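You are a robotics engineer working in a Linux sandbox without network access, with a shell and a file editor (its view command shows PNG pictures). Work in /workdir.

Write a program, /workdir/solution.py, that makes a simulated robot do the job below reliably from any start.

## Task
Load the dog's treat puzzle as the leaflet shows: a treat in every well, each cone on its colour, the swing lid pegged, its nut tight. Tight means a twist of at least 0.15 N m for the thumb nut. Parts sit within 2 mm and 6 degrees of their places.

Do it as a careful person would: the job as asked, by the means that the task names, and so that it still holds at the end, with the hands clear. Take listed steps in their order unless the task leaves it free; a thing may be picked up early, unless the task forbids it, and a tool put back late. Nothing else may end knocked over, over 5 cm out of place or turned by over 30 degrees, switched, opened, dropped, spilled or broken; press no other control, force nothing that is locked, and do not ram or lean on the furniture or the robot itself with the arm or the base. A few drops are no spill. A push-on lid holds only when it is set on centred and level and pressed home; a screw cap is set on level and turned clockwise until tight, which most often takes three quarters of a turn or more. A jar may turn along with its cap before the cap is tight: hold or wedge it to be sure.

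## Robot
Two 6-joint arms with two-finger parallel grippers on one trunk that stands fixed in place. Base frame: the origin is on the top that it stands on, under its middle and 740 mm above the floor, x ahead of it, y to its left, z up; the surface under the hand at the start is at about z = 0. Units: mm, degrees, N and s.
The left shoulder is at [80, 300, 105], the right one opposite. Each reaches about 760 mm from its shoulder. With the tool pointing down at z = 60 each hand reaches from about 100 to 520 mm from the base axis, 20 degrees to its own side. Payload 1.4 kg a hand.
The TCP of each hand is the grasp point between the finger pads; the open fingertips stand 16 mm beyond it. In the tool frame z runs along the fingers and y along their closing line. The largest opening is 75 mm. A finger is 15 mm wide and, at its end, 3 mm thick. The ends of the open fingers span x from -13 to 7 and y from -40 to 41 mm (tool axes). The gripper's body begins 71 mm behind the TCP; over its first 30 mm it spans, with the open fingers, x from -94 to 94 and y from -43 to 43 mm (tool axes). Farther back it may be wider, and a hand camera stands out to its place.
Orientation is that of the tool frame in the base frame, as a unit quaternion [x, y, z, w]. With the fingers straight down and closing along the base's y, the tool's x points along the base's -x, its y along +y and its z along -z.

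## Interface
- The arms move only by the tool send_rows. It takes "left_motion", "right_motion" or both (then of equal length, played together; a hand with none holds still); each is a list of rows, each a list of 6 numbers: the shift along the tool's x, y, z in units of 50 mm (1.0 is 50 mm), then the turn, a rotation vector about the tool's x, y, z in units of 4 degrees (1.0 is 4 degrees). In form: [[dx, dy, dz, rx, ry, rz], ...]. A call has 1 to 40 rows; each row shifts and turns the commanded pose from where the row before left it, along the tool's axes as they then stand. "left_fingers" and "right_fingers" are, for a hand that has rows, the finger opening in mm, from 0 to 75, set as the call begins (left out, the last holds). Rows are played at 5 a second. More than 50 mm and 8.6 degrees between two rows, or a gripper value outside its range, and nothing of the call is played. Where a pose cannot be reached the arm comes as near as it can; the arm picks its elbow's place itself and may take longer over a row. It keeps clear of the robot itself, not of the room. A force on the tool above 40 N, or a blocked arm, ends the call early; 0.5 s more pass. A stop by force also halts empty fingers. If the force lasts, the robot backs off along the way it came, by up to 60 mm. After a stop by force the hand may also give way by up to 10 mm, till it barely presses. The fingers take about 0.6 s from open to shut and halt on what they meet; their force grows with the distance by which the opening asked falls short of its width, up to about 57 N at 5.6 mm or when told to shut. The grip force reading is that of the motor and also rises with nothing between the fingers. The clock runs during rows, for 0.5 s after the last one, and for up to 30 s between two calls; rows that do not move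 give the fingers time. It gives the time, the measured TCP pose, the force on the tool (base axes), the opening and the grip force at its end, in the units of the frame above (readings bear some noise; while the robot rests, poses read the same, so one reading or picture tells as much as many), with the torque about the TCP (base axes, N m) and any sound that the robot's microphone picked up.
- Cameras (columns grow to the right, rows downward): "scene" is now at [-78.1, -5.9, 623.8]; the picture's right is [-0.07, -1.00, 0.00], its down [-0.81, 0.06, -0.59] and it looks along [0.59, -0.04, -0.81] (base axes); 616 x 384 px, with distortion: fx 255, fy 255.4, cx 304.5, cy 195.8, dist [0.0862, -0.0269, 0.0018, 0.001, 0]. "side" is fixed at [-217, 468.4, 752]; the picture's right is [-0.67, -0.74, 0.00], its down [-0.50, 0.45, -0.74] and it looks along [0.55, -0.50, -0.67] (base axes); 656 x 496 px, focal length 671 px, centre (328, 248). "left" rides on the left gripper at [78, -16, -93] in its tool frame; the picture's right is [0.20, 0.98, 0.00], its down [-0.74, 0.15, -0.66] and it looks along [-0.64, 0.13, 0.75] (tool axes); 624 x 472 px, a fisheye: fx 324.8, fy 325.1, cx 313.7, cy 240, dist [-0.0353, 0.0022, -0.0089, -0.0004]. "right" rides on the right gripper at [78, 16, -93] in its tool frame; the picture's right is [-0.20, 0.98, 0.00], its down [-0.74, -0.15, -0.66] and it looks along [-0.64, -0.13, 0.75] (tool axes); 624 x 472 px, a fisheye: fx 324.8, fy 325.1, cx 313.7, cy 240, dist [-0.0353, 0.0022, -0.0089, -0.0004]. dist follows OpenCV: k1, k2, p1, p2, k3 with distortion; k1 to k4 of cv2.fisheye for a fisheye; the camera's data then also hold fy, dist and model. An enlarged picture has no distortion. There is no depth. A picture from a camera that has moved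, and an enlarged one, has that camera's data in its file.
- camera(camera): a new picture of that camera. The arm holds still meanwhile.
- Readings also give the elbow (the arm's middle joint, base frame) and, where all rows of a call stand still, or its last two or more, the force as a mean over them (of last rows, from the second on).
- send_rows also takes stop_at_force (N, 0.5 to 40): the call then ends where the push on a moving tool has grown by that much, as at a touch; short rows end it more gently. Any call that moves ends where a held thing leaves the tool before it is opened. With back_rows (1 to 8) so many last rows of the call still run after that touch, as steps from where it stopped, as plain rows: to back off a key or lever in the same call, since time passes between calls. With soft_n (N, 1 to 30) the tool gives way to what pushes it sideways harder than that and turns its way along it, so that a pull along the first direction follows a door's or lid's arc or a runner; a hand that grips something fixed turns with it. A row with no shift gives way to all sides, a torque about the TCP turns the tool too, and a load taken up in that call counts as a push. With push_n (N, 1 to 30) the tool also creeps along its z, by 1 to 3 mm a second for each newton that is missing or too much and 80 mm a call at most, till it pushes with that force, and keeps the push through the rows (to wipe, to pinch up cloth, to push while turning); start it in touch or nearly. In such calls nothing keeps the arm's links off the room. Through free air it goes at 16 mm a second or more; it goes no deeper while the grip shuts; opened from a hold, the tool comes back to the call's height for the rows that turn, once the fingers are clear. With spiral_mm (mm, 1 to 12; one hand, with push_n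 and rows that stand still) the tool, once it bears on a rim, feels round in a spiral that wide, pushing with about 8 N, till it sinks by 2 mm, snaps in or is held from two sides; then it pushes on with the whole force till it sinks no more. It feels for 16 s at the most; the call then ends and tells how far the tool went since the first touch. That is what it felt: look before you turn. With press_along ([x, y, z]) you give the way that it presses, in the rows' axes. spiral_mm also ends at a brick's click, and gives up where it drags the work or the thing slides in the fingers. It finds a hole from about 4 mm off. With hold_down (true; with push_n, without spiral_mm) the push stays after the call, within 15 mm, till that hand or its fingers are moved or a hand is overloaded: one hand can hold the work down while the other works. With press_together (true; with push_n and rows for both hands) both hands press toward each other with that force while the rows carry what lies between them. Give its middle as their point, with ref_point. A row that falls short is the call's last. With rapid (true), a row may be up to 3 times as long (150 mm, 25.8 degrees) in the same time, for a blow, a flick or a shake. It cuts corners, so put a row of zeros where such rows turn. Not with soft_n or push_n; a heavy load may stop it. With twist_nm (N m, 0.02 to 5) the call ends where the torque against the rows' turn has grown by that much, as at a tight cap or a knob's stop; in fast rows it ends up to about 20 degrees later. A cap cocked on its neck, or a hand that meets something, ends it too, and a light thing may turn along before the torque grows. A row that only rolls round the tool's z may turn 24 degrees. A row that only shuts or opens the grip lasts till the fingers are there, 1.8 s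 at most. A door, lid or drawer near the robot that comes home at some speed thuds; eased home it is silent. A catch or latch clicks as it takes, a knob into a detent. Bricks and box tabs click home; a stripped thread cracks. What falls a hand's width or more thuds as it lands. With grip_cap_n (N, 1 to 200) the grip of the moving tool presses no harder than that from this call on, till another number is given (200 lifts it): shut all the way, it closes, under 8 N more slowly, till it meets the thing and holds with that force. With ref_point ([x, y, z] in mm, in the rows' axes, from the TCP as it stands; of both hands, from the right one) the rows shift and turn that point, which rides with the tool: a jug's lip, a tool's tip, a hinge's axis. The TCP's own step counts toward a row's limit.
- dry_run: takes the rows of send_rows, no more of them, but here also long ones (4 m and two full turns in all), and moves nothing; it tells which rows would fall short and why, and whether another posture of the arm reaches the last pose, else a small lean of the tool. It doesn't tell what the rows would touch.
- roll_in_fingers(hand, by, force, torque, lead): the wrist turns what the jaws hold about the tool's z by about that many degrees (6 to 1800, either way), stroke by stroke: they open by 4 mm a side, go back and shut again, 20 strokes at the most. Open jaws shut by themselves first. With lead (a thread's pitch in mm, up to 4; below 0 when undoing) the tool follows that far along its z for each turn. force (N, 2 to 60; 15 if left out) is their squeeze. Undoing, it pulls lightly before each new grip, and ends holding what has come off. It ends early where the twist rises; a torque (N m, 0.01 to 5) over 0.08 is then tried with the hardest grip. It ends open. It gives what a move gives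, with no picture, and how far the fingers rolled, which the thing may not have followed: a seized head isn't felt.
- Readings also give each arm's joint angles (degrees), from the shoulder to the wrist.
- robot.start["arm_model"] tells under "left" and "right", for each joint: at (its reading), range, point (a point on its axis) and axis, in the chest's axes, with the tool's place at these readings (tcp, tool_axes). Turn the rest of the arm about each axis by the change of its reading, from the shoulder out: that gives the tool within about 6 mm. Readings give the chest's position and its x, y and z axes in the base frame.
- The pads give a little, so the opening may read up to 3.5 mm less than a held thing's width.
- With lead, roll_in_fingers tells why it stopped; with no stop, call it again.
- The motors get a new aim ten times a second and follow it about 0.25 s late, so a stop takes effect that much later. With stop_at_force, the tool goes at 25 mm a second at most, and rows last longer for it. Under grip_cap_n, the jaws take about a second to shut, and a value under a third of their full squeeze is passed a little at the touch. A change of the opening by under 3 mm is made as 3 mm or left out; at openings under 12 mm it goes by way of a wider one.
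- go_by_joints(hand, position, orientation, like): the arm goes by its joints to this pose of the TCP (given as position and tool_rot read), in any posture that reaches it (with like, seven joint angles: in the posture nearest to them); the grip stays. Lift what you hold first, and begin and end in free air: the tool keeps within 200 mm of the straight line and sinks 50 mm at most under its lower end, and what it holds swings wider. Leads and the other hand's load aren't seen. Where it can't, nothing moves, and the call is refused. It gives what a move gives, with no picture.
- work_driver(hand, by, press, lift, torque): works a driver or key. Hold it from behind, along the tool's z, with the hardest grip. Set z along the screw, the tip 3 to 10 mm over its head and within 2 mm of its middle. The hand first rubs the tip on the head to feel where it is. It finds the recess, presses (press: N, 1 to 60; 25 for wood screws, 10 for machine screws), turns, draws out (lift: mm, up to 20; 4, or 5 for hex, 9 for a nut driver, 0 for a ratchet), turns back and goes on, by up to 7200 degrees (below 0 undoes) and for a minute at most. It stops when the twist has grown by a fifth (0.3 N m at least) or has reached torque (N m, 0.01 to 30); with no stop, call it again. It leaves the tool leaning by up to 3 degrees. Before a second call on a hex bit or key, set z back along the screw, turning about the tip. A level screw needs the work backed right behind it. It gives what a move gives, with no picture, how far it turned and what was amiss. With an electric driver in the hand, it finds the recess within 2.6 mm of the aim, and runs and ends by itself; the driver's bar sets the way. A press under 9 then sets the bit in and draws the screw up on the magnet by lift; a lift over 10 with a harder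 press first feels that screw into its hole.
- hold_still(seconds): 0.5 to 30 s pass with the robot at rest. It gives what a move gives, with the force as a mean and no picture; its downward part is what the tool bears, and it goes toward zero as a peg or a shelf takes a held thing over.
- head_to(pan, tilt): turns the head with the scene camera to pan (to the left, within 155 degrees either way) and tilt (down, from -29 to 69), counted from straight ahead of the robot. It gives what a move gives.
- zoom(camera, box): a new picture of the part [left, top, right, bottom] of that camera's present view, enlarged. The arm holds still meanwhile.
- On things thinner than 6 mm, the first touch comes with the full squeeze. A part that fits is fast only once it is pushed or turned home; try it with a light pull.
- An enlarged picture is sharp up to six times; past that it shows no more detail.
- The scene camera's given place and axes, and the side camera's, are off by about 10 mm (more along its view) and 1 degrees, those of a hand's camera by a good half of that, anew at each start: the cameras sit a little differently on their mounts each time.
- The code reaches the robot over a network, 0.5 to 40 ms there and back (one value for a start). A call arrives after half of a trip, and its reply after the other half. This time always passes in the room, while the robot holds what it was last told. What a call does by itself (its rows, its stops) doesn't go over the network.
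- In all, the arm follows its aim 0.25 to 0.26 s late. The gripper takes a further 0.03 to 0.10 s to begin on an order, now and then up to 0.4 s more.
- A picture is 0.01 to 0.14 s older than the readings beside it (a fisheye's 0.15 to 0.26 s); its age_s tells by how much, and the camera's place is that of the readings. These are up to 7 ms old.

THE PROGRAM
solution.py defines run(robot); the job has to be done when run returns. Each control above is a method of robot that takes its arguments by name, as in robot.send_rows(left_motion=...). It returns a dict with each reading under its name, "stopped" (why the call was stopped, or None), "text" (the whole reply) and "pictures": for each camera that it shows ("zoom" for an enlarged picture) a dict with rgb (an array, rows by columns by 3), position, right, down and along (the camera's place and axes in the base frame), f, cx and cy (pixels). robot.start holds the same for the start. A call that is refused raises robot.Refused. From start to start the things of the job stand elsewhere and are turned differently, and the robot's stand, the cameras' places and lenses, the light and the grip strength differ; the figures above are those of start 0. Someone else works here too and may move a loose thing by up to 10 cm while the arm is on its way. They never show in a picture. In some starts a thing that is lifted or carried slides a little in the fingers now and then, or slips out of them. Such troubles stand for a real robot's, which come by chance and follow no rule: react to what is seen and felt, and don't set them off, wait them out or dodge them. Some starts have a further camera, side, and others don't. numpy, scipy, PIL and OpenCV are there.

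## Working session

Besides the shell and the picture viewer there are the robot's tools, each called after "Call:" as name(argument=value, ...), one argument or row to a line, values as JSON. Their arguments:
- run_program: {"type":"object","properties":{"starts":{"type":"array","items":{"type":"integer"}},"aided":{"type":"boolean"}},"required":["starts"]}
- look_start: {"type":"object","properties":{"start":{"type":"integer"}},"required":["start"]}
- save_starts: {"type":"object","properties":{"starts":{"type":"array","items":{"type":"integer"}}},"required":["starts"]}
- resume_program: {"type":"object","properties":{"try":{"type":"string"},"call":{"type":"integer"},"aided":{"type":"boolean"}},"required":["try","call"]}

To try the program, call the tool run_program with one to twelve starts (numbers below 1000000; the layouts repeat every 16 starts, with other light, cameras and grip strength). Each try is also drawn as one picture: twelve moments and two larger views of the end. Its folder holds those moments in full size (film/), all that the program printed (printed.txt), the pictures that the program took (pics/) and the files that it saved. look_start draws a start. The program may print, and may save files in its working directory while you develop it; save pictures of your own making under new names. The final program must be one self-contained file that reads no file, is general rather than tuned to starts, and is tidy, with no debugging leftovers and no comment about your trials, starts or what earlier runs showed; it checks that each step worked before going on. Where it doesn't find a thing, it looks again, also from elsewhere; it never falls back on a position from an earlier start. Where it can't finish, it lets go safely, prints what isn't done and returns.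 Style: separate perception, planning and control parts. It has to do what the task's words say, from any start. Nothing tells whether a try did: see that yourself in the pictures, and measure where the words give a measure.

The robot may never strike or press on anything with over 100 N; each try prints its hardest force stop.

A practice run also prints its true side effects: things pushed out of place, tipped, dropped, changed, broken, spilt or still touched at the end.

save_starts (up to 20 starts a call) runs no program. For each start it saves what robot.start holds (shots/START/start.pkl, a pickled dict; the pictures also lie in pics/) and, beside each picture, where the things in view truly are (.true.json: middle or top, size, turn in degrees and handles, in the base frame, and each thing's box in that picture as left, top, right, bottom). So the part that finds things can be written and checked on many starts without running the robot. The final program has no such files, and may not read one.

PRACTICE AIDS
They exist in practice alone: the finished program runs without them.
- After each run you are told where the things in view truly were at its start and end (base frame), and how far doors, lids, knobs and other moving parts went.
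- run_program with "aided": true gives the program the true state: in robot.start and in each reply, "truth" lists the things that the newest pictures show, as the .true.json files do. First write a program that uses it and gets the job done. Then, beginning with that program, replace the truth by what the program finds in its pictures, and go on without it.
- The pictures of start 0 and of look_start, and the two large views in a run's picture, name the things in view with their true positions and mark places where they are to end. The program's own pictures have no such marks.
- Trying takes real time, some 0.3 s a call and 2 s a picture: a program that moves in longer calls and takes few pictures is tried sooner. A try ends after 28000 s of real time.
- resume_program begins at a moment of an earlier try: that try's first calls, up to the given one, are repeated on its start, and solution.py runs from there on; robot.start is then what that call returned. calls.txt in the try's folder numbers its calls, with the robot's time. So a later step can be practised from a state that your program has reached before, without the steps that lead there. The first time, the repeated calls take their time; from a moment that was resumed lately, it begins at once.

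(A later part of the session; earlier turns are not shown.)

View /workdir/runs/058_start113/film.png

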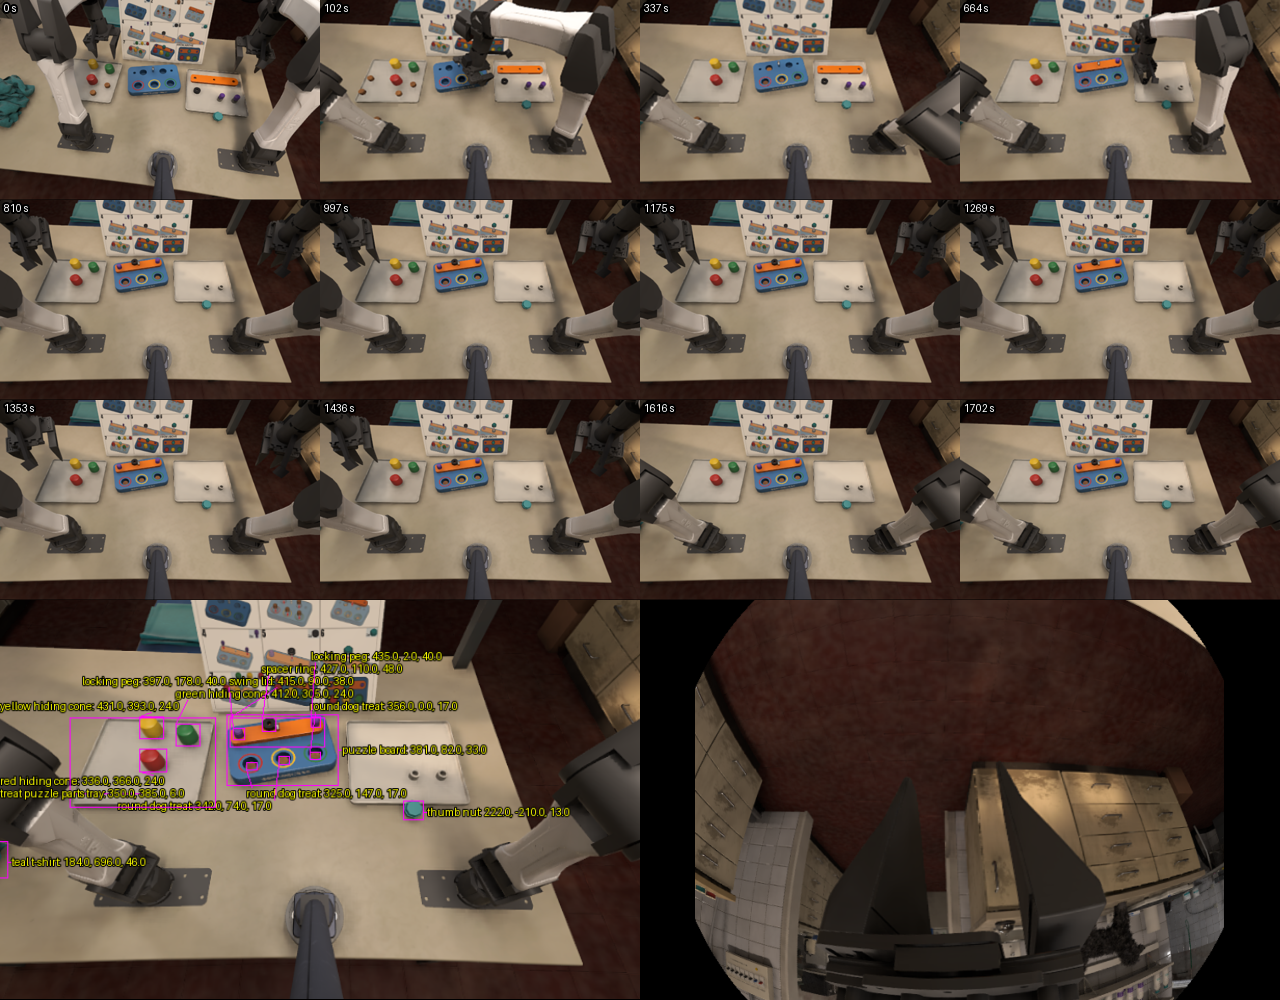

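```bash
cd /workdir && md5sum solution.py tmp/final_candidate.py && wc -l prog/*.py && cat runs/058_start113/printed.txt | head -40 && sed -n 470,530p runs/058_start113/calls.txt | cut -c1-200
```

```text
74a04b19378ad53dda292184f9cf49b5  solution.py
74a04b19378ad53dda292184f9cf49b5  tmp/final_candidate.py
  128 prog/a_geometry.py
  151 prog/b_puzzle.py
  459 prog/c_perception.py
  512 prog/d_planning.py
  325 prog/e_control.py
  167 prog/f_lookout.py
  280 prog/g_job.py
 2022 total
Looking again: the spacer does not sit in its place.
Looking again: the spacer is not where it was seen.
Looking again: the spacer is not where it was seen.
Looking again: the spacer is not where it was seen.
Looking again: the spacer is not where it was seen.
Looking again: the spacer is not where it was seen.
Looking again: the spacer is not where it was seen.
Looking again: the spacer is not where it was seen.
Looking again: the spacer is not where it was seen.
Looking again: the spacer is not where it was seen.
Looking again: the spacer is not where it was seen.
Giving up: the spacer is not where it was seen.
Not done: spacer not in its place, thumb nut not in its place, red cone not in its place, yellow cone not in its place, green cone not in its place.
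470 719.0 s send_rows
471 721.3 s send_rows
472 721.3 s zoom
473 721.5 s camera
474 721.6 s dry_run
475 723.9 s send_rows
476 723.9 s zoom
477 724.2 s camera
478 725.2 s send_rows
479 726.3 s send_rows
480 729.6 s send_rows
481 732.9 s send_rows
482 733.0 s zoom
483 733.2 s camera
484 734.5 s send_rows
485 735.8 s send_rows
486 736.9 s send_rows
487 740.2 s send_rows
488 743.5 s send_rows
489 743.6 s zoom
490 743.8 s camera
491 747.2 s send_rows
492 750.6 s send_rows
493 750.6 s zoom
494 750.8 s camera
495 752.0 s send_rows
496 753.1 s send_rows
497 754.3 s send_rows
498 755.9 s send_rows
499 756.8 s send_rows
500 773.7 s send_rows
501 774.8 s send_rows
502 776.1 s send_rows
503 778.0 s send_rows
504 779.1 s send_rows
505 779.1 s camera
506 779.3 s zoom
507 780.6 s send_rows
508 781.7 s send_rows
509 782.9 s send_rows
510 790.8 s send_rows
511 790.8 s camera
512 790.8 s zoom
513 790.9 s camera
514 790.9 s zoom
515 791.0 s zoom
516 791.1 s zoom
517 791.2 s zoom
518 791.4 s zoom
519 791.5 s zoom
520 797.5 s send_rows
521 797.5 s camera
522 797.6 s zoom
523 803.2 s send_rows
524 803.2 s camera
525 803.3 s zoom
526 803.4 s camera
527 803.4 s zoom
528 803.5 s zoom
529 803.6 s zoom
530 803.6 s zoom
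```

```bash
cd /workdir && cat prog/g_job.py
```

```text
# ======================================================================================================================
# The job
# ======================================================================================================================

HOVER = 4.5         # of a part over its place while the camera centres it
OVERSHOOT = 1.5     # by which the aim lies under a part's seat
FLEX = 1.2          # by which a hand that presses reads lower than it is
SPIRALS = (4, 5, 6)     # radii within which a part feels for its way in, one after the other
SNUG, TIGHT = 0.25, 0.6     # N m at which the nut has met the spacer, and to which it is then drawn up
SETBACKS = 12       # after which a step is given up


class Job:
    def __init__(self, robot):
        self.robot = robot
        self.troubles = Setback, robot.Refused, ValueError, cv2.error   # the last two: a picture with nothing to go by
        self.steps = leaflet_steps()
        self.table = Table(sum(self.steps, []))
        self.body = Body(robot, self.table)
        self.lookout = Lookout(self.body, self.table)

    # --------------------------------------------------------------------------------------------------------- taking

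    def choose_grasp(self, arm, move):
        """The tool's pose in the frame of the thing."""
        thing = move.thing
        options, cost = ways_to_take(arm.model, self.table, thing)
        purpose = f"take the {thing.kind.name}"
        return options[arm.choose(thing.pose @ options, cost + move.onward[:, None], purpose, partial(approach, thing))]

    def take(self, arm, move):
        """Takes the thing; False if it turns out to lie otherwise than the move was planned for."""
        thing, kind, lean = move.thing, move.thing.kind, lean_of(move.thing.pose)
        self.table.letdowns.append((arm.side, thing))
        plain = arm.model.radius(thing.middle) >= NEAR_FOOT and not thing.doubt
        look = thing.pose @ self.choose_grasp(arm, move) if plain else plan_look(arm.model, thing.middle)
        arm.cross(look, opening=kind.width + 2 * JAW_PLAY)
        self.lookout.find_thing(arm, thing)
        if abs(lean_of(thing.pose) - lean) > 30:
            return False
        grasp = self.choose_grasp(arm, move)
        arm.hover(approach(thing, thing.pose @ grasp), within=2)
        self.lookout.see_thing(arm, thing)
        tool = thing.pose @ grasp
        if arm.lower(tool, stage=12, way=-tool[:3, 2]) > 1.5 * HELD_UP:
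            self.table.snags.append(tool)
            raise Setback(f"the fingers met something beside the {kind.name}")
        hold = inv(arm.pose) @ thing.pose
        hold[1, 3] = -hold[1, 2] * kind.waist
        arm.grip(kind, hold)
        self.table.remove(thing)
        arm.rise(straight=40 if self.table.level(thing.middle) >= BOARD_TOP else 22)
        return True

    # -------------------------------------------------------------------------------------------------------- placing

    def choose_heading(self, arm, place):
        """How the load is to be turned at its place. The nut needs room to turn on from there."""
        turns = headings(place.kind)
        cost = rate_placing(arm.model, self.table, place, turns @ inv(arm.hold))
        if place.thread:
            cost = cost + sum(weight * np.isinf(np.roll(cost, steps)) for steps, weight in ((1, 4), (2, 1)))
        tools = place.pose(self.table.board, place.release) @ turns @ inv(arm.hold)
        return turns[arm.choose(tools, cost, f"bring the {place.kind.name} to its place")]

    def bring(self, arm, place):
        """Carries the load to just over the mouth of its place.

        Returns the tool's pose with the load at the level of the board, and how far the mouth is off that."""
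        for _ in range(3):
            heading, board, hold = self.choose_heading(arm, place), self.table.board, arm.hold
            arm.cross(place.pose(board, place.entry) @ heading @ inv(hold))
            self.lookout.see_load(arm)
            target, aside = self.lookout.see_place(arm, place)
            if norm(gap(self.table.board, board)) < 10 and norm(gap(arm.hold, hold)) < 6:
                break
        for attempt in range(7):
            aim = shift(aside + (place.entry + HOVER) * UP) @ target @ heading @ inv(arm.hold)
            miss = gap(aim @ arm.hold, arm.pose @ arm.hold)[:3]
            if attempt and norm(miss * [1, 1, 0.2]) < place.leeway + 0.1 * (attempt - 1):
                break
            if attempt == 0 or norm(miss) > 8:
                arm.hover(aim, within=1.2)
            else:
                arm.settle(aim, within=0.8)
            self.lookout.see_load(arm)
            target = place.pose(self.lookout.see_board(arm)[1], 0)
        return target @ heading @ inv(arm.hold), aside

    def insert(self, arm, place, tool, aside):
        """Lowers the load into its place, feeling for the way where it is held up."""
        depth = place.entry - place.release
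        if norm(aside) > 1.2:
            if arm.lower(shift(aside + (place.entry - 7) * UP) @ tool, free_to=7) > HELD_UP:
                raise Setback("the peg missed the hole in the lid")
            arm.line(shift((place.entry - 7) * UP) @ tool, step=2.0)
        home = shift(0, 0, place.release - OVERSHOOT) @ tool
        left, limit = arm.lower(home, free_to=depth + OVERSHOOT) - OVERSHOOT, min(depth / 2, 0.6 * HELD_UP)
        for radius in SPIRALS:
            if left > limit:
                arm.feel_in(radius)
                left = arm.lower(shift(*gap(arm.pose, home)[:2], 0) @ home, free_to=np.inf) - OVERSHOOT
                limit = min(depth / 2 - FLEX, HELD_UP)
        if left > limit or norm(gap(arm.pose, home)[:2]) > max(SPIRALS) + 1:
            raise Setback(f"the {place.kind.name} does not go into its place")

    def start_thread(self, arm, place):
        nut = place.pose(self.table.board)
        nut[:3, 3] = (arm.pose @ arm.hold)[:3, 3]
        stroke = plan_stroke(arm.model, self.table, place, inv(nut) @ arm.pose)
        if len(stroke):
            arm.twist(nut @ stroke, SNUG, swing=4.0)

    def put(self, arm, place):
        kind = place.kind
        for tries_left in (2, 1, 0):
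            try:
                tool, aside = self.bring(arm, place)
                if kind is not TREAT:
                    self.insert(arm, place, tool, aside)
                break
            except Setback:
                if not tries_left or not arm.holding():
                    raise
                self.withdraw(arm)
        try:
            if place.thread:
                self.start_thread(arm, place)
        finally:
            arm.let_go(NUT_PLAY if place.thread else 3.0)
        self.withdraw(arm)
        place.filled = self.lookout.inspect(arm, place)
        if not place.filled:
            raise Setback(f"the {kind.name} does not sit in its place")

    def tighten(self, place):
        """Screws the nut down stroke by stroke till it meets the spacer, and draws it up."""
        home = replace(place, seat=place.seat - place.thread, thread=0.0)
        side, stroke = plan_tightening(self.body.models, self.table, home)
        if len(stroke) < 5:
            raise Setback("no arm can turn the thumb nut")
        arm, above = self.body.use(side), shift(0, 0, place.thread + NUT.height + 4)
        arm.cross(above @ home.pose(self.table.board) @ stroke[0], opening=NUT.width + 2 * NUT_PLAY)
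        for _ in range(2):
            arm.hover(above @ home.pose(self.lookout.see_board(arm)[1]) @ stroke[0], within=1.5)
        if arm.lower(home.pose(self.table.board) @ stroke[0], stage=12) > HELD_UP:
            raise Setback("the fingers met something beside the thumb nut")
        for _ in range(0, int(360 * (place.thread / THREAD_PITCH + 2)), STROKE_STEP * (len(stroke) - 1)):
            nut = home.pose(self.lookout.see_board(arm)[1])
            arm.turn_back(nut @ stroke)
            arm.grip(NUT, inv(arm.pose) @ nut)
            try:
                tight = arm.twist(nut @ stroke, SNUG, swing=6.0) and arm.twist(nut @ stroke, TIGHT, swing=1.5)
            finally:
                arm.let_go(NUT_PLAY)
            if tight:
                break
        self.withdraw(arm)
        if not tight or not self.lookout.inspect(arm, home):
            raise Setback("the thumb nut is not tight")
        place.seat, place.thread = home.seat, home.thread

    @staticmethod
    def withdraw(arm):
        """Goes straight up till the hand and its load are free of whatever they may be in or around."""
        arm.rise(straight=np.clip(TRAVEL_HEIGHT - 5 - apply(arm.pose, arm.points)[:, 2].min(), 0, 45))

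    def set_down(self, arm, spots):
        """Sets the load down on the first of the spots that suits the arm."""
        kind = arm.held
        with suppress(Setback):
            self.lookout.see_load(arm)
        tools, cost = rate_setting_down(arm.model, self.table, kind, arm.hold, spots)
        tool = tools[arm.choose(tools, cost, f"set the {kind.name} down")]
        arm.hover(shift(0, 0, 14) @ tool, within=2)
        arm.lower(shift(0, 0, -OVERSHOOT) @ tool)
        self.table.loose.append(Thing(kind, arm.pose @ arm.hold))
        arm.let_go(3.0)
        self.withdraw(arm)

    # ------------------------------------------------------------------------------------------------------ the whole

    def advance(self, places):
        """Makes one move toward filling one of the places."""
        move = plan_move(self.body.models, self.table, places)
        if move is None or self.table.distrust(move.side, move.thing) > 4.5:
            self.lookout.search()
            move = plan_move(self.body.models, self.table, places)
        if move is None:
            raise Setback(f"no {places[0].kind.name} is in sight and in reach")
        arm = self.body.use(move.side)
        if not self.take(arm, move):
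            return
        if move.spot is None:
            self.put(arm, move.place)
        else:
            self.set_down(arm, [move.spot])

    def free_hands(self):
        for arm in self.body.arms.values():
            if arm.parked is None:
                arm.held = arm.held if arm.holding() else None
                self.withdraw(arm)
            if arm.held is not None:
                self.set_down(arm, free_spots(self.table, arm.held))

    def recover(self, places):
        """Empties the hands and looks at everything again. What is seen at one of the places may have fallen in."""
        self.free_hands()
        self.lookout.survey()
        for place in places:
            thing = self.table.thing_at(place)
            if thing is not None:
                arm = self.body.nearest_arm(thing.middle)
                arm.cross(plan_look(arm.model, thing.middle), opening=WIDEST)
                place.filled = self.lookout.inspect(arm, place)
                thing.pose = place.pose(self.table.board)
                if place.filled:
                    self.table.loose.remove(thing)

    def do_step(self, step):
        setbacks, troubled = 0, False
        while places := [place for place in step if not place.done]:
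            try:
                if troubled:
                    self.recover(places)
                elif places[0].filled:
                    self.tighten(places[0])
                else:
                    self.advance(places)
                troubled = False
            except self.troubles as trouble:
                setbacks, troubled = setbacks + 1, True
                if setbacks >= SETBACKS + len(step) - len(places):
                    raise
                print(f"Looking again: {trouble}.")

    def prepare(self):
        for tries_left in (2, 1, 0):
            try:
                self.lookout.get_bearings(View(self.robot.start["pictures"]["scene"]))
                return self.lookout.survey()
            except self.troubles:
                if not tries_left:
                    raise

    def work(self):
        for step in self.steps:
            self.do_step(step)

    def leave(self):
        """Sets down what a hand still holds, if need be straight below it, and takes the hands out of the way."""
        for arm in self.body.arms.values():
            if arm.held is not None:
                with suppress(*self.troubles):
                    self.free_hands()
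            with suppress(*self.troubles):
                if arm.held is not None:
                    arm.lower(shift(0, 0, -apply(arm.pose, arm.points)[:, 2].min()) @ arm.pose)
                    arm.let_go(3.0)
                    self.withdraw(arm)
        with suppress(*self.troubles):
            self.body.park()

    def report(self):
        undone = [f"{place.kind.name} {'not tight' if place.filled else 'not in its place'}"
                  for place in self.table.places if not place.done]
        print("Not done: " + ", ".join(undone) + "." if undone else "The puzzle is loaded.")


def run(robot):
    job = Job(robot)
    try:
        job.prepare()
        job.work()
    except job.troubles as trouble:
        print(f"Giving up: {trouble}.")
    finally:
        job.leave()
        job.report()
```

```bash
cd /workdir && cat prog/f_lookout.py && cat tmp/t33.py
```

```text
# ======================================================================================================================
# Looking: where perception and control together keep the map of the table up to date
# ======================================================================================================================

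TABLE_BOX = (-60, 760, -640, 660)
BOARD_BOX = (40, 600, -400, 450)
TILES = [[[x, y, 0] for x in xs for y in ys]
         for xs in ((-30, 300), (220, 560)) for ys in ((-620, -130), (-240, 260), (150, 640))]


class Lookout:
    def __init__(self, body, table):
        self.body, self.table = body, table

    def get_bearings(self, first_view):
        """Brings both arms and the head's camera into one frame, by way of the board."""
        body, table = self.body, self.table
        table.feet = [model.base for model in body.models.values()]
        table.board = search_board(first_view, BOARD_BOX)
        table.leaflet, table.trays = search_furniture(first_view, TABLE_BOX, table.board)
        body.face_table()
        seen = self.board_from_head()
        for _ in range(4):
            boards = [self.calibrate(body.use(side)) for side in body.arms]
            before, seen = seen, self.board_from_head()
            if norm(gap(seen, before)[[0, 1, 5]]) < 6:
                break
        else:
            raise Setback("the board does not stay still")
        table.board = between(*boards, 2)[0]
        for model, board in zip(body.models.values(), boards):
            model.stand = table.board @ inv(board) @ model.stand
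        table.feet = [apply(model.stand, model.base) for model in body.models.values()]
        body.head_error = table.board @ inv(seen)
        table.leaflet, table.trays = search_furniture(body.look(), TABLE_BOX, table.board)

    def calibrate(self, arm):
        """Finds the errors of an arm and its camera from its latest looks at the board, once these agree."""
        table, sightings, views, poses = self.table, [], [], []
        for _ in range(4 * SIGHTINGS):
            poses = poses or list(plan_sightings(arm.model, arm.lens, arm.mount, table))
            pose = eased(arm.model, poses.pop()[None], arm.points)[0]
            try:
                arm.cross(pose, opening=WIDEST)
                arm.settle(pose, within=10)
            except OutOfReach:
                continue
            view = arm.raw_look()
            views.append(view)
            seen = locate_board(view, table.board, UNKNOWN)
            if seen is None:
                continue
            if norm(gap(seen, table.board)[:2]) > 45:
                poses, sightings = [], []
            table.board = levelled(seen)
            sightings.append((arm.joints, view.pose, inv(view.pose) @ seen))
            if len(sightings) >= SIGHTINGS:
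                tip_rays = view.rays(find_fingertips(views, arm.mount)) @ view.pose[:3, :3]
                board, misfit = arm.model.calibrate(sightings[-SIGHTINGS:], tip_rays)
                if misfit < 2:
                    return board
        raise Setback(f"the {arm.side} camera could not be calibrated on the board")

    # ------------------------------------------------------------------------------------------------ the whole table

    def board_from_head(self):
        self.body.park()
        for attempt in range(4):
            view = self.body.look()
            rough = search_board(view, BOARD_BOX) if attempt % 2 else self.table.board
            view = self.body.look(apply(rough, [[x, y, 0] for x in (-150, 150) for y in (-105, 105)]))
            seen = locate_board(view, rough, UNKNOWN, cargo=self.table.cargo())
            if seen is not None:
                return seen
        raise Setback("the board is not in sight")

    def survey(self):
        """Maps the loose things anew."""
        self.table.board, self.table.loose = levelled(self.board_from_head()), []
        self.look_over_table()

    def search(self):
        """Looks for what the survey has missed: with the arms elsewhere, and with the hands' cameras."""
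        self.body.park(15.0)
        self.look_over_table()
        for side in self.body.arms:
            arm = self.body.use(side)
            for pose in plan_search(arm.model):
                arm.cross(pose, opening=WIDEST)
                self.take_stock(arm.look())

    def look_over_table(self):
        self.take_stock(self.body.look(), [LID])
        for tile in TILES:
            self.take_stock(self.body.look(tile))

    def take_stock(self, view, kinds=PARTS):
        for kind in kinds:
            for readings in find_parts(view, kind, self.table.level):
                agreement, pose = readings[0]
                self.table.note(Thing(kind, pose, 12 * max(0.0, 0.75 - agreement)))

    # ---------------------------------------------------------------------------------------------- from close at hand

    def see_board(self, arm):
        """A picture of the hand's camera and the board's pose in it."""
        view = arm.look()
        board = locate_board(view, self.table.board, ON_LEVEL, arm.hidden(view), self.table.cargo())
        if board is None:
            raise Setback("the board is not where it was")
        self.table.board = levelled(board)
        return view, board

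    def find_thing(self, arm, thing):
        """Makes out how a thing lies that the map has only roughly."""
        view, kind = arm.look(), thing.kind
        guesses = [(0.6, thing.pose)]
        for readings in find_parts(view, kind, self.table.level):
            if apart(Thing(kind, readings[0][1]).middle, thing.middle) < 22:
                guesses += [reading for lean in kind.rests
                            for reading in [r for r in readings if abs(lean_of(r[1]) - lean) < 1][:2]]
        guesses = [pose for _, pose in sorted(guesses, key=lambda reading: -reading[0])]
        view = view if kind is LID else arm.look(apply(guesses[0], kind.points))
        self._update(thing, locate_resting(view, kind, guesses, arm.hidden(view)), 25)
        thing.pose = lifted(view, thing)

    def see_thing(self, arm, thing):
        """Measures the pose of a thing that lies just under the hand."""
        view = arm.look(None if thing.kind is LID else thing.points)
        self._update(thing, locate_resting(view, thing.kind, [thing.pose], arm.hidden(view)), 8)

    @staticmethod
    def _update(thing, pose, within):
        if pose is None or apart(Thing(thing.kind, pose).middle, thing.middle) > within:
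            raise Setback(f"the {thing.kind.name} is not where it was seen")
        thing.pose = aligned(thing.kind, pose, thing.pose)

    def see_load(self, arm):
        """Measures how the part lies in the fingers."""
        kind = arm.held
        if not arm.holding():
            raise Setback(f"the {kind.name} has slipped out of the fingers")
        view = arm.look(None if kind is LID else apply(arm.pose @ arm.hold, kind.points))
        expected = arm.pose @ arm.hold
        pose = locate_held(view, kind, expected, arm.pose @ shift(0, 0, FINGERTIP - BITE), arm.hidden(view, load=False))
        if pose is None:
            raise Setback(f"the {kind.name} cannot be made out in the fingers")
        arm.hold = inv(arm.pose) @ aligned(kind, pose, expected)

    def see_place(self, arm, place):
        """The pose of a place at the level of the board, and how far its mouth is off that."""
        view, board = self.see_board(arm)
        aside = lid_offset(view, place, board, arm.hidden(view)) if place.kind is PEG else np.zeros(3)
        return place.pose(board, 0), aside

    def inspect(self, arm, place):
        """Whether the place, which the hand is above, holds its part as it should."""
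        view, board = self.see_board(arm)
        kind, home = place.kind, place.pose(board)
        if kind is not LID:
            view = arm.look(apply(home, np.vstack([kind.body.points, kind.body.points + 12 * UP])))
        if kind is TREAT:
            return well_is_filled(view, place, board)
        pose = locate_placed(view, place, board, arm.hidden(view))
        return pose is not None and place.holds(aligned(kind, pose, home), board)


exec(open('dev.py').read())
ims=[]
for a in sys.argv[1:]:
    r,c=a.split(':'); im=np.array(Image.open(picfile('runs/'+r,int(c))+'.png').convert('RGB')); s=500/max(im.shape[:2]); ims.append(cv2.resize(im,None,fx=s,fy=s,interpolation=cv2.INTER_AREA))
sheet(ims,3)
```

```bash
cd /workdir && cat prog/c_perception.py
```

```text
# ======================================================================================================================
# Perception
# ======================================================================================================================

# hue, its tolerance, the least saturation and the usual one
COLOURS = {"blue": (212, 16, 0.22, 0.55), "red": (2, 11, 0.33, 0.75), "yellow": (46, 11, 0.48, 0.85),
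           "green": (125, 32, 0.2, 0.62), "brown": (28, 8, 0.44, 0.6), "orange": (24, 9, 0.55, 0.87),
           "purple": (270, 28, 0.25, 0.62), "teal": (180, 14, 0.3, 0.78)}
CONTRASTS = {"red": (1, 0, -1), "yellow": (0.7, 0.3, -1), "green": (0, 1, -1)}
SAMPLE = 0.5        # pixels between the samples across an edge
MIRRORED = 0.45     # credit for an edge of the wrong colour, as a glossy flank mirrors what is around it

# How far a fit may stray from its guess: along x, y and z, and about them
UNKNOWN = (20, 20, 20, 4, 4, 10)
ON_LEVEL = (20, 20, 1.0, 0.15, 0.15, 10)
SEATED = (20, 20, 0.1, 0.05, 0.05, 30)
SQUARE = (20, 20, 1.5, 0.2, 0.2, 30)
LEANING = (20, 20, 4, 8, 8, 30)
GRIPPED = (1.5, 0.5, 1.0, 0.5, 1.0, 1.5)
SLID = (6, 1, 6, 2, 12, 4)


class View:
    """A picture with its lens and its camera's pose."""

    def __init__(self, picture):
        self.image = np.asarray(picture["rgb"], np.float32)
        self.focal = np.array([picture["f"], picture.get("fy", picture["f"])], float)
        self.centre = np.array([picture["cx"], picture["cy"]]) - 0.5
        self.fisheye = picture.get("model") == "fisheye"
        self.distortion = picture.get("dist")
        self.pose = pose_of([picture["right"], picture["down"], picture["along"]], picture["position"])
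        self.size = np.array(self.image.shape[1::-1])

    @property
    def eye(self):
        return self.pose[:3, 3]

    def _bend(self, xy):
        if self.distortion is None:
            return xy
        if self.fisheye:
            square = np.minimum(norm(xy), 1.45)[..., None] ** 2
            return xy * np.polyval([*self.distortion[3::-1], 1], square)
        k1, k2, p1, p2, k3 = self.distortion
        square = np.minimum(norm(xy) ** 2, 3)[..., None]
        return xy * np.polyval([k3, k2, k1, 1], square) + square * [p2, p1] + 2 * xy * (xy @ [p2, p1])[..., None]

    def pixels(self, points):
        local = (np.asarray(points, float) - self.eye) @ self.pose[:3, :3]
        if self.fisheye:
            xy = unit(local[..., :2]) * np.arctan2(norm(local[..., :2]), local[..., 2])[..., None]
        else:
            xy = np.clip(local[..., :2] / np.maximum(local[..., 2:], 1e-6), -9, 9)
        return self._bend(xy) * self.focal + self.centre

    def rays(self, pixels):
        bent = (np.asarray(pixels, float) - self.centre) / self.focal
        xy = bent.copy()
        for _ in range(15):
            xy += 0.8 * (bent - self._bend(xy))
        depth = np.ones_like(xy[..., :1])
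        if self.fisheye:
            xy, depth = unit(xy) * np.sin(norm(xy))[..., None], np.cos(norm(xy))[..., None]
        return unit(np.concatenate([xy, depth], -1)) @ self.pose[:3, :3].T

    def on_level(self, pixels, z):
        rays = self.rays(pixels)
        return self.eye + rays * ((z - self.eye[2]) / np.minimum(rays[..., 2:], -1e-3))

    def scale(self, point):
        """Pixels per mm at a point."""
        return self.focal[0] / norm(point - self.eye)

    def inside(self, pixels, border=5):
        return np.all((pixels > border) & (pixels < self.size - 1 - border), -1)

    def sample(self, pixels):
        at = pixels.astype(np.float32)
        return cv2.remap(self.image, at[..., 0], at[..., 1], cv2.INTER_LINEAR)

    def cover(self, solids, grow=0):
        """The mask of what convex solids cover, grown by so many pixels."""
        mask = np.zeros(self.image.shape[:2], np.uint8)
        for solid in solids:
            cv2.fillConvexPoly(mask, cv2.convexHull(np.round(self.pixels(solid)).astype(np.int32)), 1)
        return cv2.dilate(mask, np.ones((2 * grow + 1,) * 2, np.uint8)) > 0


def hsv(rgb):
    return np.moveaxis(cv2.cvtColor(np.asarray(rgb, np.float32) / 255, cv2.COLOR_RGB2HSV), -1, 0)


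def likeness(rgb, colour):
    """From 0 to 1, how much each pixel is of that colour."""
    hue, saturation, value = hsv(rgb)
    if colour == "black":
        return ramp(value, 0.36, 0.26) * ramp(value * saturation, 0.1, 0.06)
    middle, width, least, _ = COLOURS[colour]
    return (ramp(abs(wrap(hue - middle)), width + 3, width - 3) * ramp(saturation, least - 0.05, least + 0.05)
            * ramp(value, 0.04, 0.09))


# ---------------------------------------------------------------------------------------------- models fitted to edges

def ahead(rows, pixels):
    return np.roll(rows, -round(pixels / SAMPLE), axis=1)


def slope(rows):
    return gaussian_filter1d(rows, 0.85 / SAMPLE, axis=1, order=1) / SAMPLE


def outline_strength(rows, colour):
    """How steep and how credible an edge from the colour out to anything else is, along each row of pixels."""
    if colour == "black":
        steep, colourless = slope(rows).mean(2), ramp(np.ptp(ahead(rows, -3), axis=2), 30, 18)
        return steep, steep / (rows.mean(2) + 15) / 0.04, np.maximum(colourless, MIRRORED)
    hue, saturation, value = hsv(gaussian_filter1d(rows, 0.8 / SAMPLE, axis=1))
    middle, _, _, usual = COLOURS[colour]
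    off = abs(saturation * value / (value + 0.02) * np.exp(1j * np.radians(hue - middle)) / usual - 1)
    steep = norm(slope(rows))
    inner, outer = ahead(off, -2.5), ahead(off, 2.5)
    outermost = 0.4 + 0.6 * ramp(off[:, -4:].mean(1, keepdims=True) - outer, 0.3, 0.1)
    gate = ramp(outer - inner, 0.05, 0.2) * ramp(inner, 1.1, 0.85) * outermost
    return steep, steep / (rows.mean(2) + 25) / 0.04, np.maximum(gate, MIRRORED * (colour != "blue"))


def circle_strength(rows, colour, feature):
    """The same for an edge from a hole or a printed ring out to a top of the colour."""
    like = likeness(rows, colour)
    bright = rows[..., 2 if colour == "blue" else 0]
    if feature == "hole":
        steep, inner = slope(bright), like if colour == "blue" else np.ones_like(like)
    else:
        steep = -slope(rows @ np.float32(CONTRASTS[feature]))
        inner = np.maximum(likeness(rows, feature), 0.6 * (1 - like))
    return steep, steep / (ahead(bright, 2.5) + 10) / 0.05, ahead(like, 2.5) * ahead(inner, -2)


def find_edges(view, pixels, normals, reach, strength):
    """How far along each normal the best edge lies, and what it counts for: 0 if there is none."""
    steps = np.arange(-reach - 4, reach + 4.01, SAMPLE)
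    line = pixels[:, None] + normals[:, None] * steps[:, None]
    across = normals[:, None, ::-1] * [-0.8, 0.8]
    steep, contrast, gate = strength(sum(view.sample(line + k * across) for k in (-1, 0, 1)) / 3)
    before, after = ahead(steep, -SAMPLE), ahead(steep, SAMPLE)
    score = np.minimum(contrast, 1 + 0.03 * contrast) * gate * ((steep >= before) & (steep > after))
    score = score * (abs(steps) <= reach) * (1 - 0.4 * abs(steps) / reach)
    best = np.arange(len(pixels)), score.argmax(1)
    peak = 0.5 * (before - after)[best] / np.minimum((before - 2 * steep + after)[best], -1e-6)
    worth = (score[best] > 0.3) * np.where(gate[best] == MIRRORED, 0.7, 1)
    return steps[best[1]] + SAMPLE * np.clip(peak, -1, 1), worth


def outline(view, pose, solids):
    """Points on the outline of convex solids, each with a neighbour along it and one toward the inside."""
    eye, corners = apply(inv(pose), view.eye), np.vstack(solids)
    forward = unit(np.clip(eye, corners.min(0), corners.max(0)) - eye)
    right = unit(np.cross(np.eye(3)[abs(forward).argmin()], forward))

    def flat(points):
        local = (points - eye) @ np.array([right, np.cross(forward, right), forward]).T
        return np.float32(1000 * local[:, :2] / np.maximum(local[:, 2:], 1))

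    hulls = [solid[cv2.convexHull(flat(solid), returnPoints=False).ravel()] for solid in solids]
    out = []
    for hull in hulls:
        loop = np.vstack([hull, hull[:1]])
        run = np.r_[0, np.cumsum(norm(np.diff(loop, axis=0)))]
        count = int(11 * np.sqrt(run[-1]))
        at = (np.arange(count) + 0.5) / count * run[-1]
        edge = np.searchsorted(run, at) - 1
        along = loop[edge + 1] - loop[edge]
        points = loop[edge] + along * ((at - run[edge]) / np.diff(run)[edge])[:, None]
        free = np.ones(count, bool)
        for other in (flat(other) for other in hulls if other is not hull):
            free &= [cv2.pointPolygonTest(other, point.tolist(), True) < -2 for point in flat(points)]
        out.append(np.stack([points, points + 0.1 * unit(along), points + 0.02 * (hull.mean(0) - points)])[:, free])
    return np.concatenate(out, 1)


def circle(x, y, z, radius):
    """The same three sets of points for a circle; with a radius below 0 its outside counts as the inside."""
    out = lathed([(1, 0)], int(20 + abs(radius)))
    points = out * abs(radius) + [x, y, z]
    return np.stack([points, points + 0.1 * np.cross(UP, out), points - 0.1 * np.sign(radius) * out])


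def match_edges(view, kind, pose, reach, hidden=None):
    """Model points with the pixel, normal and worth of the edge found for each, and how many were looked for."""
    groups = [(circle(*where), partial(circle_strength, colour=kind.colour, feature=feature))
              for *where, feature in kind.circles]
    if kind.solids:
        groups.append((outline(view, pose, kind.solids), partial(outline_strength, colour=kind.colour)))
    found, sought = [np.zeros((0, 8))], 0
    for points, strength in groups:
        pixels, along, inward = view.pixels(apply(pose, points))
        normals = unit((along - pixels)[:, ::-1] * [1, -1])
        normals *= np.sign(np.sum(normals * (pixels - inward), 1))[:, None]
        seen = view.inside(pixels)
        if hidden is not None:
            seen[seen] = ~hidden[tuple(np.round(pixels[seen]).astype(int).T[::-1])]
        if seen.any():
            offset, worth = find_edges(view, pixels[seen], normals[seen], reach, strength)
            edges = pixels[seen] + offset[:, None] * normals[seen]
            found.append(np.c_[points[0, seen], edges, normals[seen], worth][worth > 0])
            sought += seen.sum()
    return np.vstack(found), sought


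@dataclass
class Fit:
    pose: np.ndarray
    edges: float    # edge points that agree with the pose
    share: float    # their share of those looked for

    @property
    def merit(self):
        return self.share * np.sqrt(self.edges)


def fit(view, kind, guess, spread, reach, hidden=None, pivot=None):
    """Moves a model from the guess onto the picture's edges, looking for them up to reach mm away.

    The spreads hold for shifts along and turns about the axes of the pivot, by default the table's at its middle."""
    pivot = shift(Thing(kind, guess).middle) if pivot is None else pivot
    scale = view.scale(pivot[:3, 3])
    local, x = inv(pivot) @ guess, np.zeros(6)
    finest = max(2.5, 0.5 * scale)
    widest = max(finest, reach * scale)
    for reach in np.geomspace(widest, finest, 3 + int(1.5 * np.log2(widest / finest))):
        found, sought = match_edges(view, kind, pivot @ nudge(x) @ local, reach, hidden)

        def misses(x):
            expected = view.pixels(apply(pivot @ nudge(x) @ local, found[:, :3]))
            return np.sum((expected - found[:, 3:5]) * found[:, 5:7], 1)

        x, left = solve(misses, spread, scale=0.4 * reach, start=x, rounds=4)
    edges = found[abs(left) < max(0.8, 0.25 * scale), 7].sum()
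    return Fit(pivot @ nudge(x) @ local, edges, edges / max(sought, 1))


def best_fit(view, kind, trials, hidden, pivot=None, least=0.55):
    """The pose from the best of the trials (guess, spread, reach); a later one has to be clearly better."""
    best = Fit(None, 0, 0.0)
    for trial in trials:
        result = fit(view, kind, *trial, hidden, pivot)
        best = result if result.merit > 1.1 * best.merit else best
        if best.share > 0.9 and best.edges >= 40:
            break
    return best.pose if best.share >= least and best.edges >= 25 else None


# ------------------------------------------------------------------------------------------------ searching the table

class Plan:
    """A picture as seen from above on one level, within a box (x from, x to, y from, y to)."""
    CELL = 2.5

    def __init__(self, view, box, z):
        self.z = z
        self.x, self.y = np.meshgrid(np.arange(*box[:2], self.CELL), np.arange(*box[2:], self.CELL), indexing="ij")
        pixels = view.pixels(np.dstack([self.x, self.y, np.full_like(self.x, z)]))
        self.image, self.seen = view.sample(pixels), view.inside(pixels)

    def within(self, pose, size):
        return in_rectangle(np.dstack([self.x, self.y, self.x * 0]), pose, size)

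    def search(self, layers, template, radius, yaws, allowed=True):
        """The pose at which template(u, v), one weight for each layer, scores best."""
        half = int(radius / self.CELL)
        grid = np.dstack(np.mgrid[-half:half + 1, -half:half + 1]) * self.CELL
        layers = [np.pad(np.float32(layer * self.seen), half) for layer in layers]
        best = None, -np.inf
        for yaw in yaws:
            weights = template(*np.moveaxis(grid @ about("z", yaw)[:2, :2], -1, 0))
            score = sum(cv2.matchTemplate(layer, np.float32(weight), cv2.TM_CCORR)
                        for layer, weight in zip(layers, weights))
            at = np.unravel_index(np.where(allowed, score, -np.inf).argmax(), score.shape)
            if score[at] > best[1]:
                best = shift(self.x[at], self.y[at], self.z) @ about("z", yaw), score[at]
        return best[0]


def search_board(view, box):
    plan = Plan(view, box, BOARD_TOP)
    blue, brightness = likeness(plan.image, "blue"), plan.image[..., 2]
    holes = blue * ramp(brightness / (cv2.morphologyEx(brightness, cv2.MORPH_CLOSE, np.ones((17, 17))) + 1), 0.8, 0.55)
    saturation = np.ptp(plan.image, axis=2) / (plan.image.max(2) + 1)
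    pale = (1 - blue) * ramp(plan.image[..., 0], 50, 90) * ramp(saturation, 0.5, 0.4)

    def template(u, v):
        top = (abs(u) < BOARD_SIZE[0] / 2) & (abs(v) < BOARD_SIZE[1] / 2)
        wells = sum(np.hypot(u - x, v - y) < WELL_RADIUS for x, y in WELLS)
        lid = (abs(u) < 110) & (abs(v - STUD[1]) < 22)
        return [0.15 * top, -0.25 * top, wells, 0.3 * lid,
                *(5.0 * (abs(np.hypot(u - x, v - y) - 25.5) < 3.5) for x, y in RINGS.values())]

    amid_blue = cv2.dilate(cv2.blur(blue, (3, 3)), np.ones((21, 21)))
    layers = [blue, pale, holes, *(amid_blue * likeness(plan.image, colour) for colour in ("orange", *RINGS))]
    return plan.search([cv2.GaussianBlur(layer, (0, 0), 1) for layer in layers], template, 148, np.arange(0, 360, 6))


def search_furniture(view, box, board):
    """The middle of the leaflet's foot, its x pointing away from the robot, and the two trays."""
    plan = Plan(view, box, TRAY_RIM / 2)
    light = cv2.GaussianBlur(np.log(plan.image.mean(2) + 15), (0, 0), 0.7)
    along_x, along_y = np.gradient(light)
    clear = ~plan.within(board @ shift(0, 0, -BOARD_TOP), np.add(BOARD_SIZE, 30))
    busy = ramp(np.hypot(along_x, along_y), 0.01, 0.06) * clear
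    ink = clear * ramp(cv2.morphologyEx(light, cv2.MORPH_BLACKHAT, np.ones((9, 9))), 0.1, 0.4)
    pictured = clear * likeness(plan.image, "blue")

    def sheet(u, v):
        wide = abs(v) < LEAFLET_WIDTH / 2
        return [10.0 * wide * (abs(u) < 3), wide * (u > 10) * (u < 150) - 1.0 * wide * (u < 0) * (u > -25),
                wide * (u > 15) * (u < 130) * 0.5 - 2.0 * wide * (u < 5) * (u > -100)]

    leaflet = plan.search([ramp(along_x, 0.005, 0.04) * clear, ink, pictured], sheet, 250, np.arange(-20, 21, 2),
                          (plan.x > board[0, 3]) & (abs(plan.y) < 400))
    busy *= ~plan.within(leaflet @ shift(250, 0, 0), (510, LEAFLET_WIDTH + 150))

    def rim(u, v):
        out = np.maximum(abs(u) - TRAY_SIZE[0] / 2, abs(v) - TRAY_SIZE[1] / 2)
        return [1.0 * (abs(out + 2) < 4) - 0.5 * (abs(abs(out + 2) - 13) < 4)]

    trays = []
    for _ in range(2):
        trays.append(plan.search([busy], rim, 200, np.arange(0, 180, 2), (plan.x > 150) & (plan.x < 520)))
        busy *= ~plan.within(trays[-1], np.add(TRAY_SIZE, 10))
    return leaflet, trays


def centroid(polygon):
    moments = cv2.moments(polygon)
    return np.float32([moments["m10"], moments["m01"]]) / moments["m00"]


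def explain_patch(view, kind, hull, fullness, floor):
    """(agreement, pose) for each way in which a part may rest within the hull of a patch, the likeliest first."""
    readings, spanned = [], cv2.contourArea(hull) + 1
    for lean in kind.rests:
        rest, points = kind.resting(lean), (kind if lean else kind.body).points
        footprint = view.on_level(hull[:, 0], floor + apply(rest, points)[:, 2].mean())
        (x, y), (length, width), yaw = cv2.minAreaRect(np.float32(footprint[:, :2]))
        for spin in range(0, 360, 30) if lean == 90 else [yaw if length > width else yaw + 90]:
            pose = shift(x, y, floor) @ about("z", spin) @ rest
            expected = cv2.convexHull(np.float32(view.pixels(apply(pose, points))))
            overlap = cv2.intersectConvexConvex(expected + (centroid(hull) - centroid(expected)), hull)[0]
            agreement = overlap / (spanned + cv2.contourArea(expected) - overlap) * fullness
            seen, guessed = view.on_level([centroid(hull), centroid(expected)], floor + kind.waist)
            readings.append((agreement - 0.1 * bool(lean), shift(seen - guessed) @ pose))
    return sorted(readings, key=lambda reading: -reading[0])


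def find_parts(view, kind, level):
    """For each patch with a kind's colour and size, the readings that may explain it.

    level(point) is the height of the floor there."""
    mask = np.uint8(likeness(cv2.GaussianBlur(view.image, (0, 0), 1), kind.colour) > 0.5)
    mask = cv2.morphologyEx(mask, cv2.MORPH_OPEN, np.ones((3, 3)))
    _, labels, patches, centres = cv2.connectedComponentsWithStats(mask)
    found = []
    for label, (left, top, wide, high, area) in enumerate(patches):
        if label == 0 or area < 25 or not view.inside(np.array([[left, top], [left + wide, top + high]]), 0).all():
            continue
        rows, columns = np.nonzero(labels[top:top + high, left:left + wide] == label)
        hull = cv2.convexHull(np.float32(np.c_[columns + left, rows + top]))
        floor = level(view.on_level(centres[label], kind.waist))
        if not 8 < np.ptp(view.on_level(hull[:, 0], floor + kind.waist), axis=0).max() < 2 * np.ptp(kind.points):
            continue
        readings = explain_patch(view, kind, hull, min(1, area / (cv2.contourArea(hull) + 1)), floor)
        if readings[0][0] > 0.4:
            found.append(readings)
    return found


def locate_board(view, guess, spread, hidden=False, cargo=()):
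    """The board's pose, near the guess or else up to 150 mm from it; the cargo is the solids that stand on it."""
    def attempt(pose, reach, *finer):
        result = fit(view, BOARD, pose, spread, reach, view.cover([apply(pose, solid) for solid in cargo], 3) | hidden)
        return attempt(result.pose, *finer) if finer else result

    best = attempt(guess, 6)
    if best.share < 0.65 or best.edges < 80:
        x, y = guess[:2, 3]
        elsewhere = search_board(view, (x - 290, x + 290, y - 290, y + 290))
        results = best, attempt(best.pose, 3), attempt(elsewhere, 10, 3), attempt(elsewhere, 16, 8, 3)
        best = max(results, key=lambda result: result.merit)
    return best.pose if best.share >= 0.45 and best.edges >= 60 else None


def locate_resting(view, kind, guesses, hidden):
    """A part that rests squarely in one of the guessed poses, or else leans on something."""
    if kind is NUT:
        guesses = [about_own_upright(guess, angle) for guess in guesses for angle in (0, 15, -15)]
    trials = [(guess, spread, kind.width / 4) for spread in (SQUARE, LEANING) for guess in guesses]
    return best_fit(view, kind.body if kind is PEG and lean_of(guesses[0]) < 30 else kind, trials, hidden, least=0.6)


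def lifted(view, thing):
    """The pose of a thing that seems sunk into the table, moved up along the line of sight."""
    sight = view.eye - thing.middle
    return shift(sight / sight[2] * max(0, -apply(thing.pose, thing.kind.body.points)[:, 2].min())) @ thing.pose


def about_own_upright(pose, angle):
    return moved(pose, np.r_[np.zeros(5), angle])


def locate_held(view, kind, guess, pinch, hidden):
    """A part between the fingers; it may have slid along them or swung about the pinch."""
    slides = [(0, 0, 0), (0, 5, 0), (5, 0, 0), (-5, 0, 0), (0, 0, 14), (0, 0, -14)]
    trials = [(pinch @ nudge([x, 0, z, 0, swing, 0]) @ inv(pinch) @ guess, SLID, 5) for x, z, swing in slides]
    return best_fit(view, kind, [(guess, GRIPPED, 2.5), *trials], hidden, pinch)


def locate_placed(view, place, board, hidden):
    """A part at or near its place, taken to be as low as its seat."""
    guesses = [place.pose(board) @ about("z", angle) for angle in ((0, 15, -15) if place.kind is NUT else [0])]
    return best_fit(view, place.kind.body, [(guess, SEATED, 5) for guess in guesses], hidden)


def well_is_filled(view, place, board):
    """Whether there is as much brown in a well as one treat on its floor shows, and none over its rim."""
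    mouth, rim, around = (view.cover([apply(place.pose(board, 0), lathed([(WELL_RADIUS + more, 0)]))])
                          for more in (0, 1.5, 4.5))
    red, _, blue = np.moveaxis(cv2.GaussianBlur(view.image, (0, 0), 1), -1, 0)
    brown = red > 1.3 * blue + 5
    return 0.25 < brown[mouth].mean() < 0.61 and brown[around & ~rim].mean() < 0.05


def lid_offset(view, place, board, hidden):
    """How far the lid's hole is off a peg's place, as the lid may have swung aside."""
    guess = board @ shift(*STUD, 0)
    around = view.cover([apply(place.pose(board, LID.height), lathed([(17, 0)]))])
    result = fit(view, replace(LID, solids=()), guess, (9, 9, 0.01, 0.01, 0.01, 0.01), 9, hidden | ~around)
    return gap(result.pose, guess)[:3] * (result.edges >= 10)


def find_fingertips(views, mount):
    """The pixels of the open fingertips, from pictures of one hand camera with different backgrounds."""
    brightest = np.max([cv2.GaussianBlur(view.image.max(2), (0, 0), 0.6) for view in views], 0)
    tool, fine, half = views[0].pose @ inv(mount), 4, 48
    tips = []
    for side in (-1, 1):
        guess, beyond = views[0].pixels(apply(tool, [[0, side * 38.5, 16], [0, side * 38.5, 17]]))
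        outward, corner = unit(beyond - guess), np.round(guess).astype(int) - half
        patch = brightest[corner[1]:corner[1] + 2 * half, corner[0]:corner[0] + 2 * half]
        patch = cv2.resize(patch, None, fx=fine, fy=fine, interpolation=cv2.INTER_CUBIC)
        _, labels, sizes, _ = cv2.connectedComponentsWithStats(np.uint8(patch < np.percentile(patch, [4, 75]).mean()))
        finger = (np.argwhere(labels == 1 + sizes[1:, 4].argmax())[:, ::-1] + 0.5) / fine - 0.5 + corner
        end = np.sort(finger @ outward)[-6:].mean()
        middle = finger[finger @ outward > end - 3].mean(0)
        tips.append(middle + outward * (end - middle @ outward))
    return np.array(tips)
```

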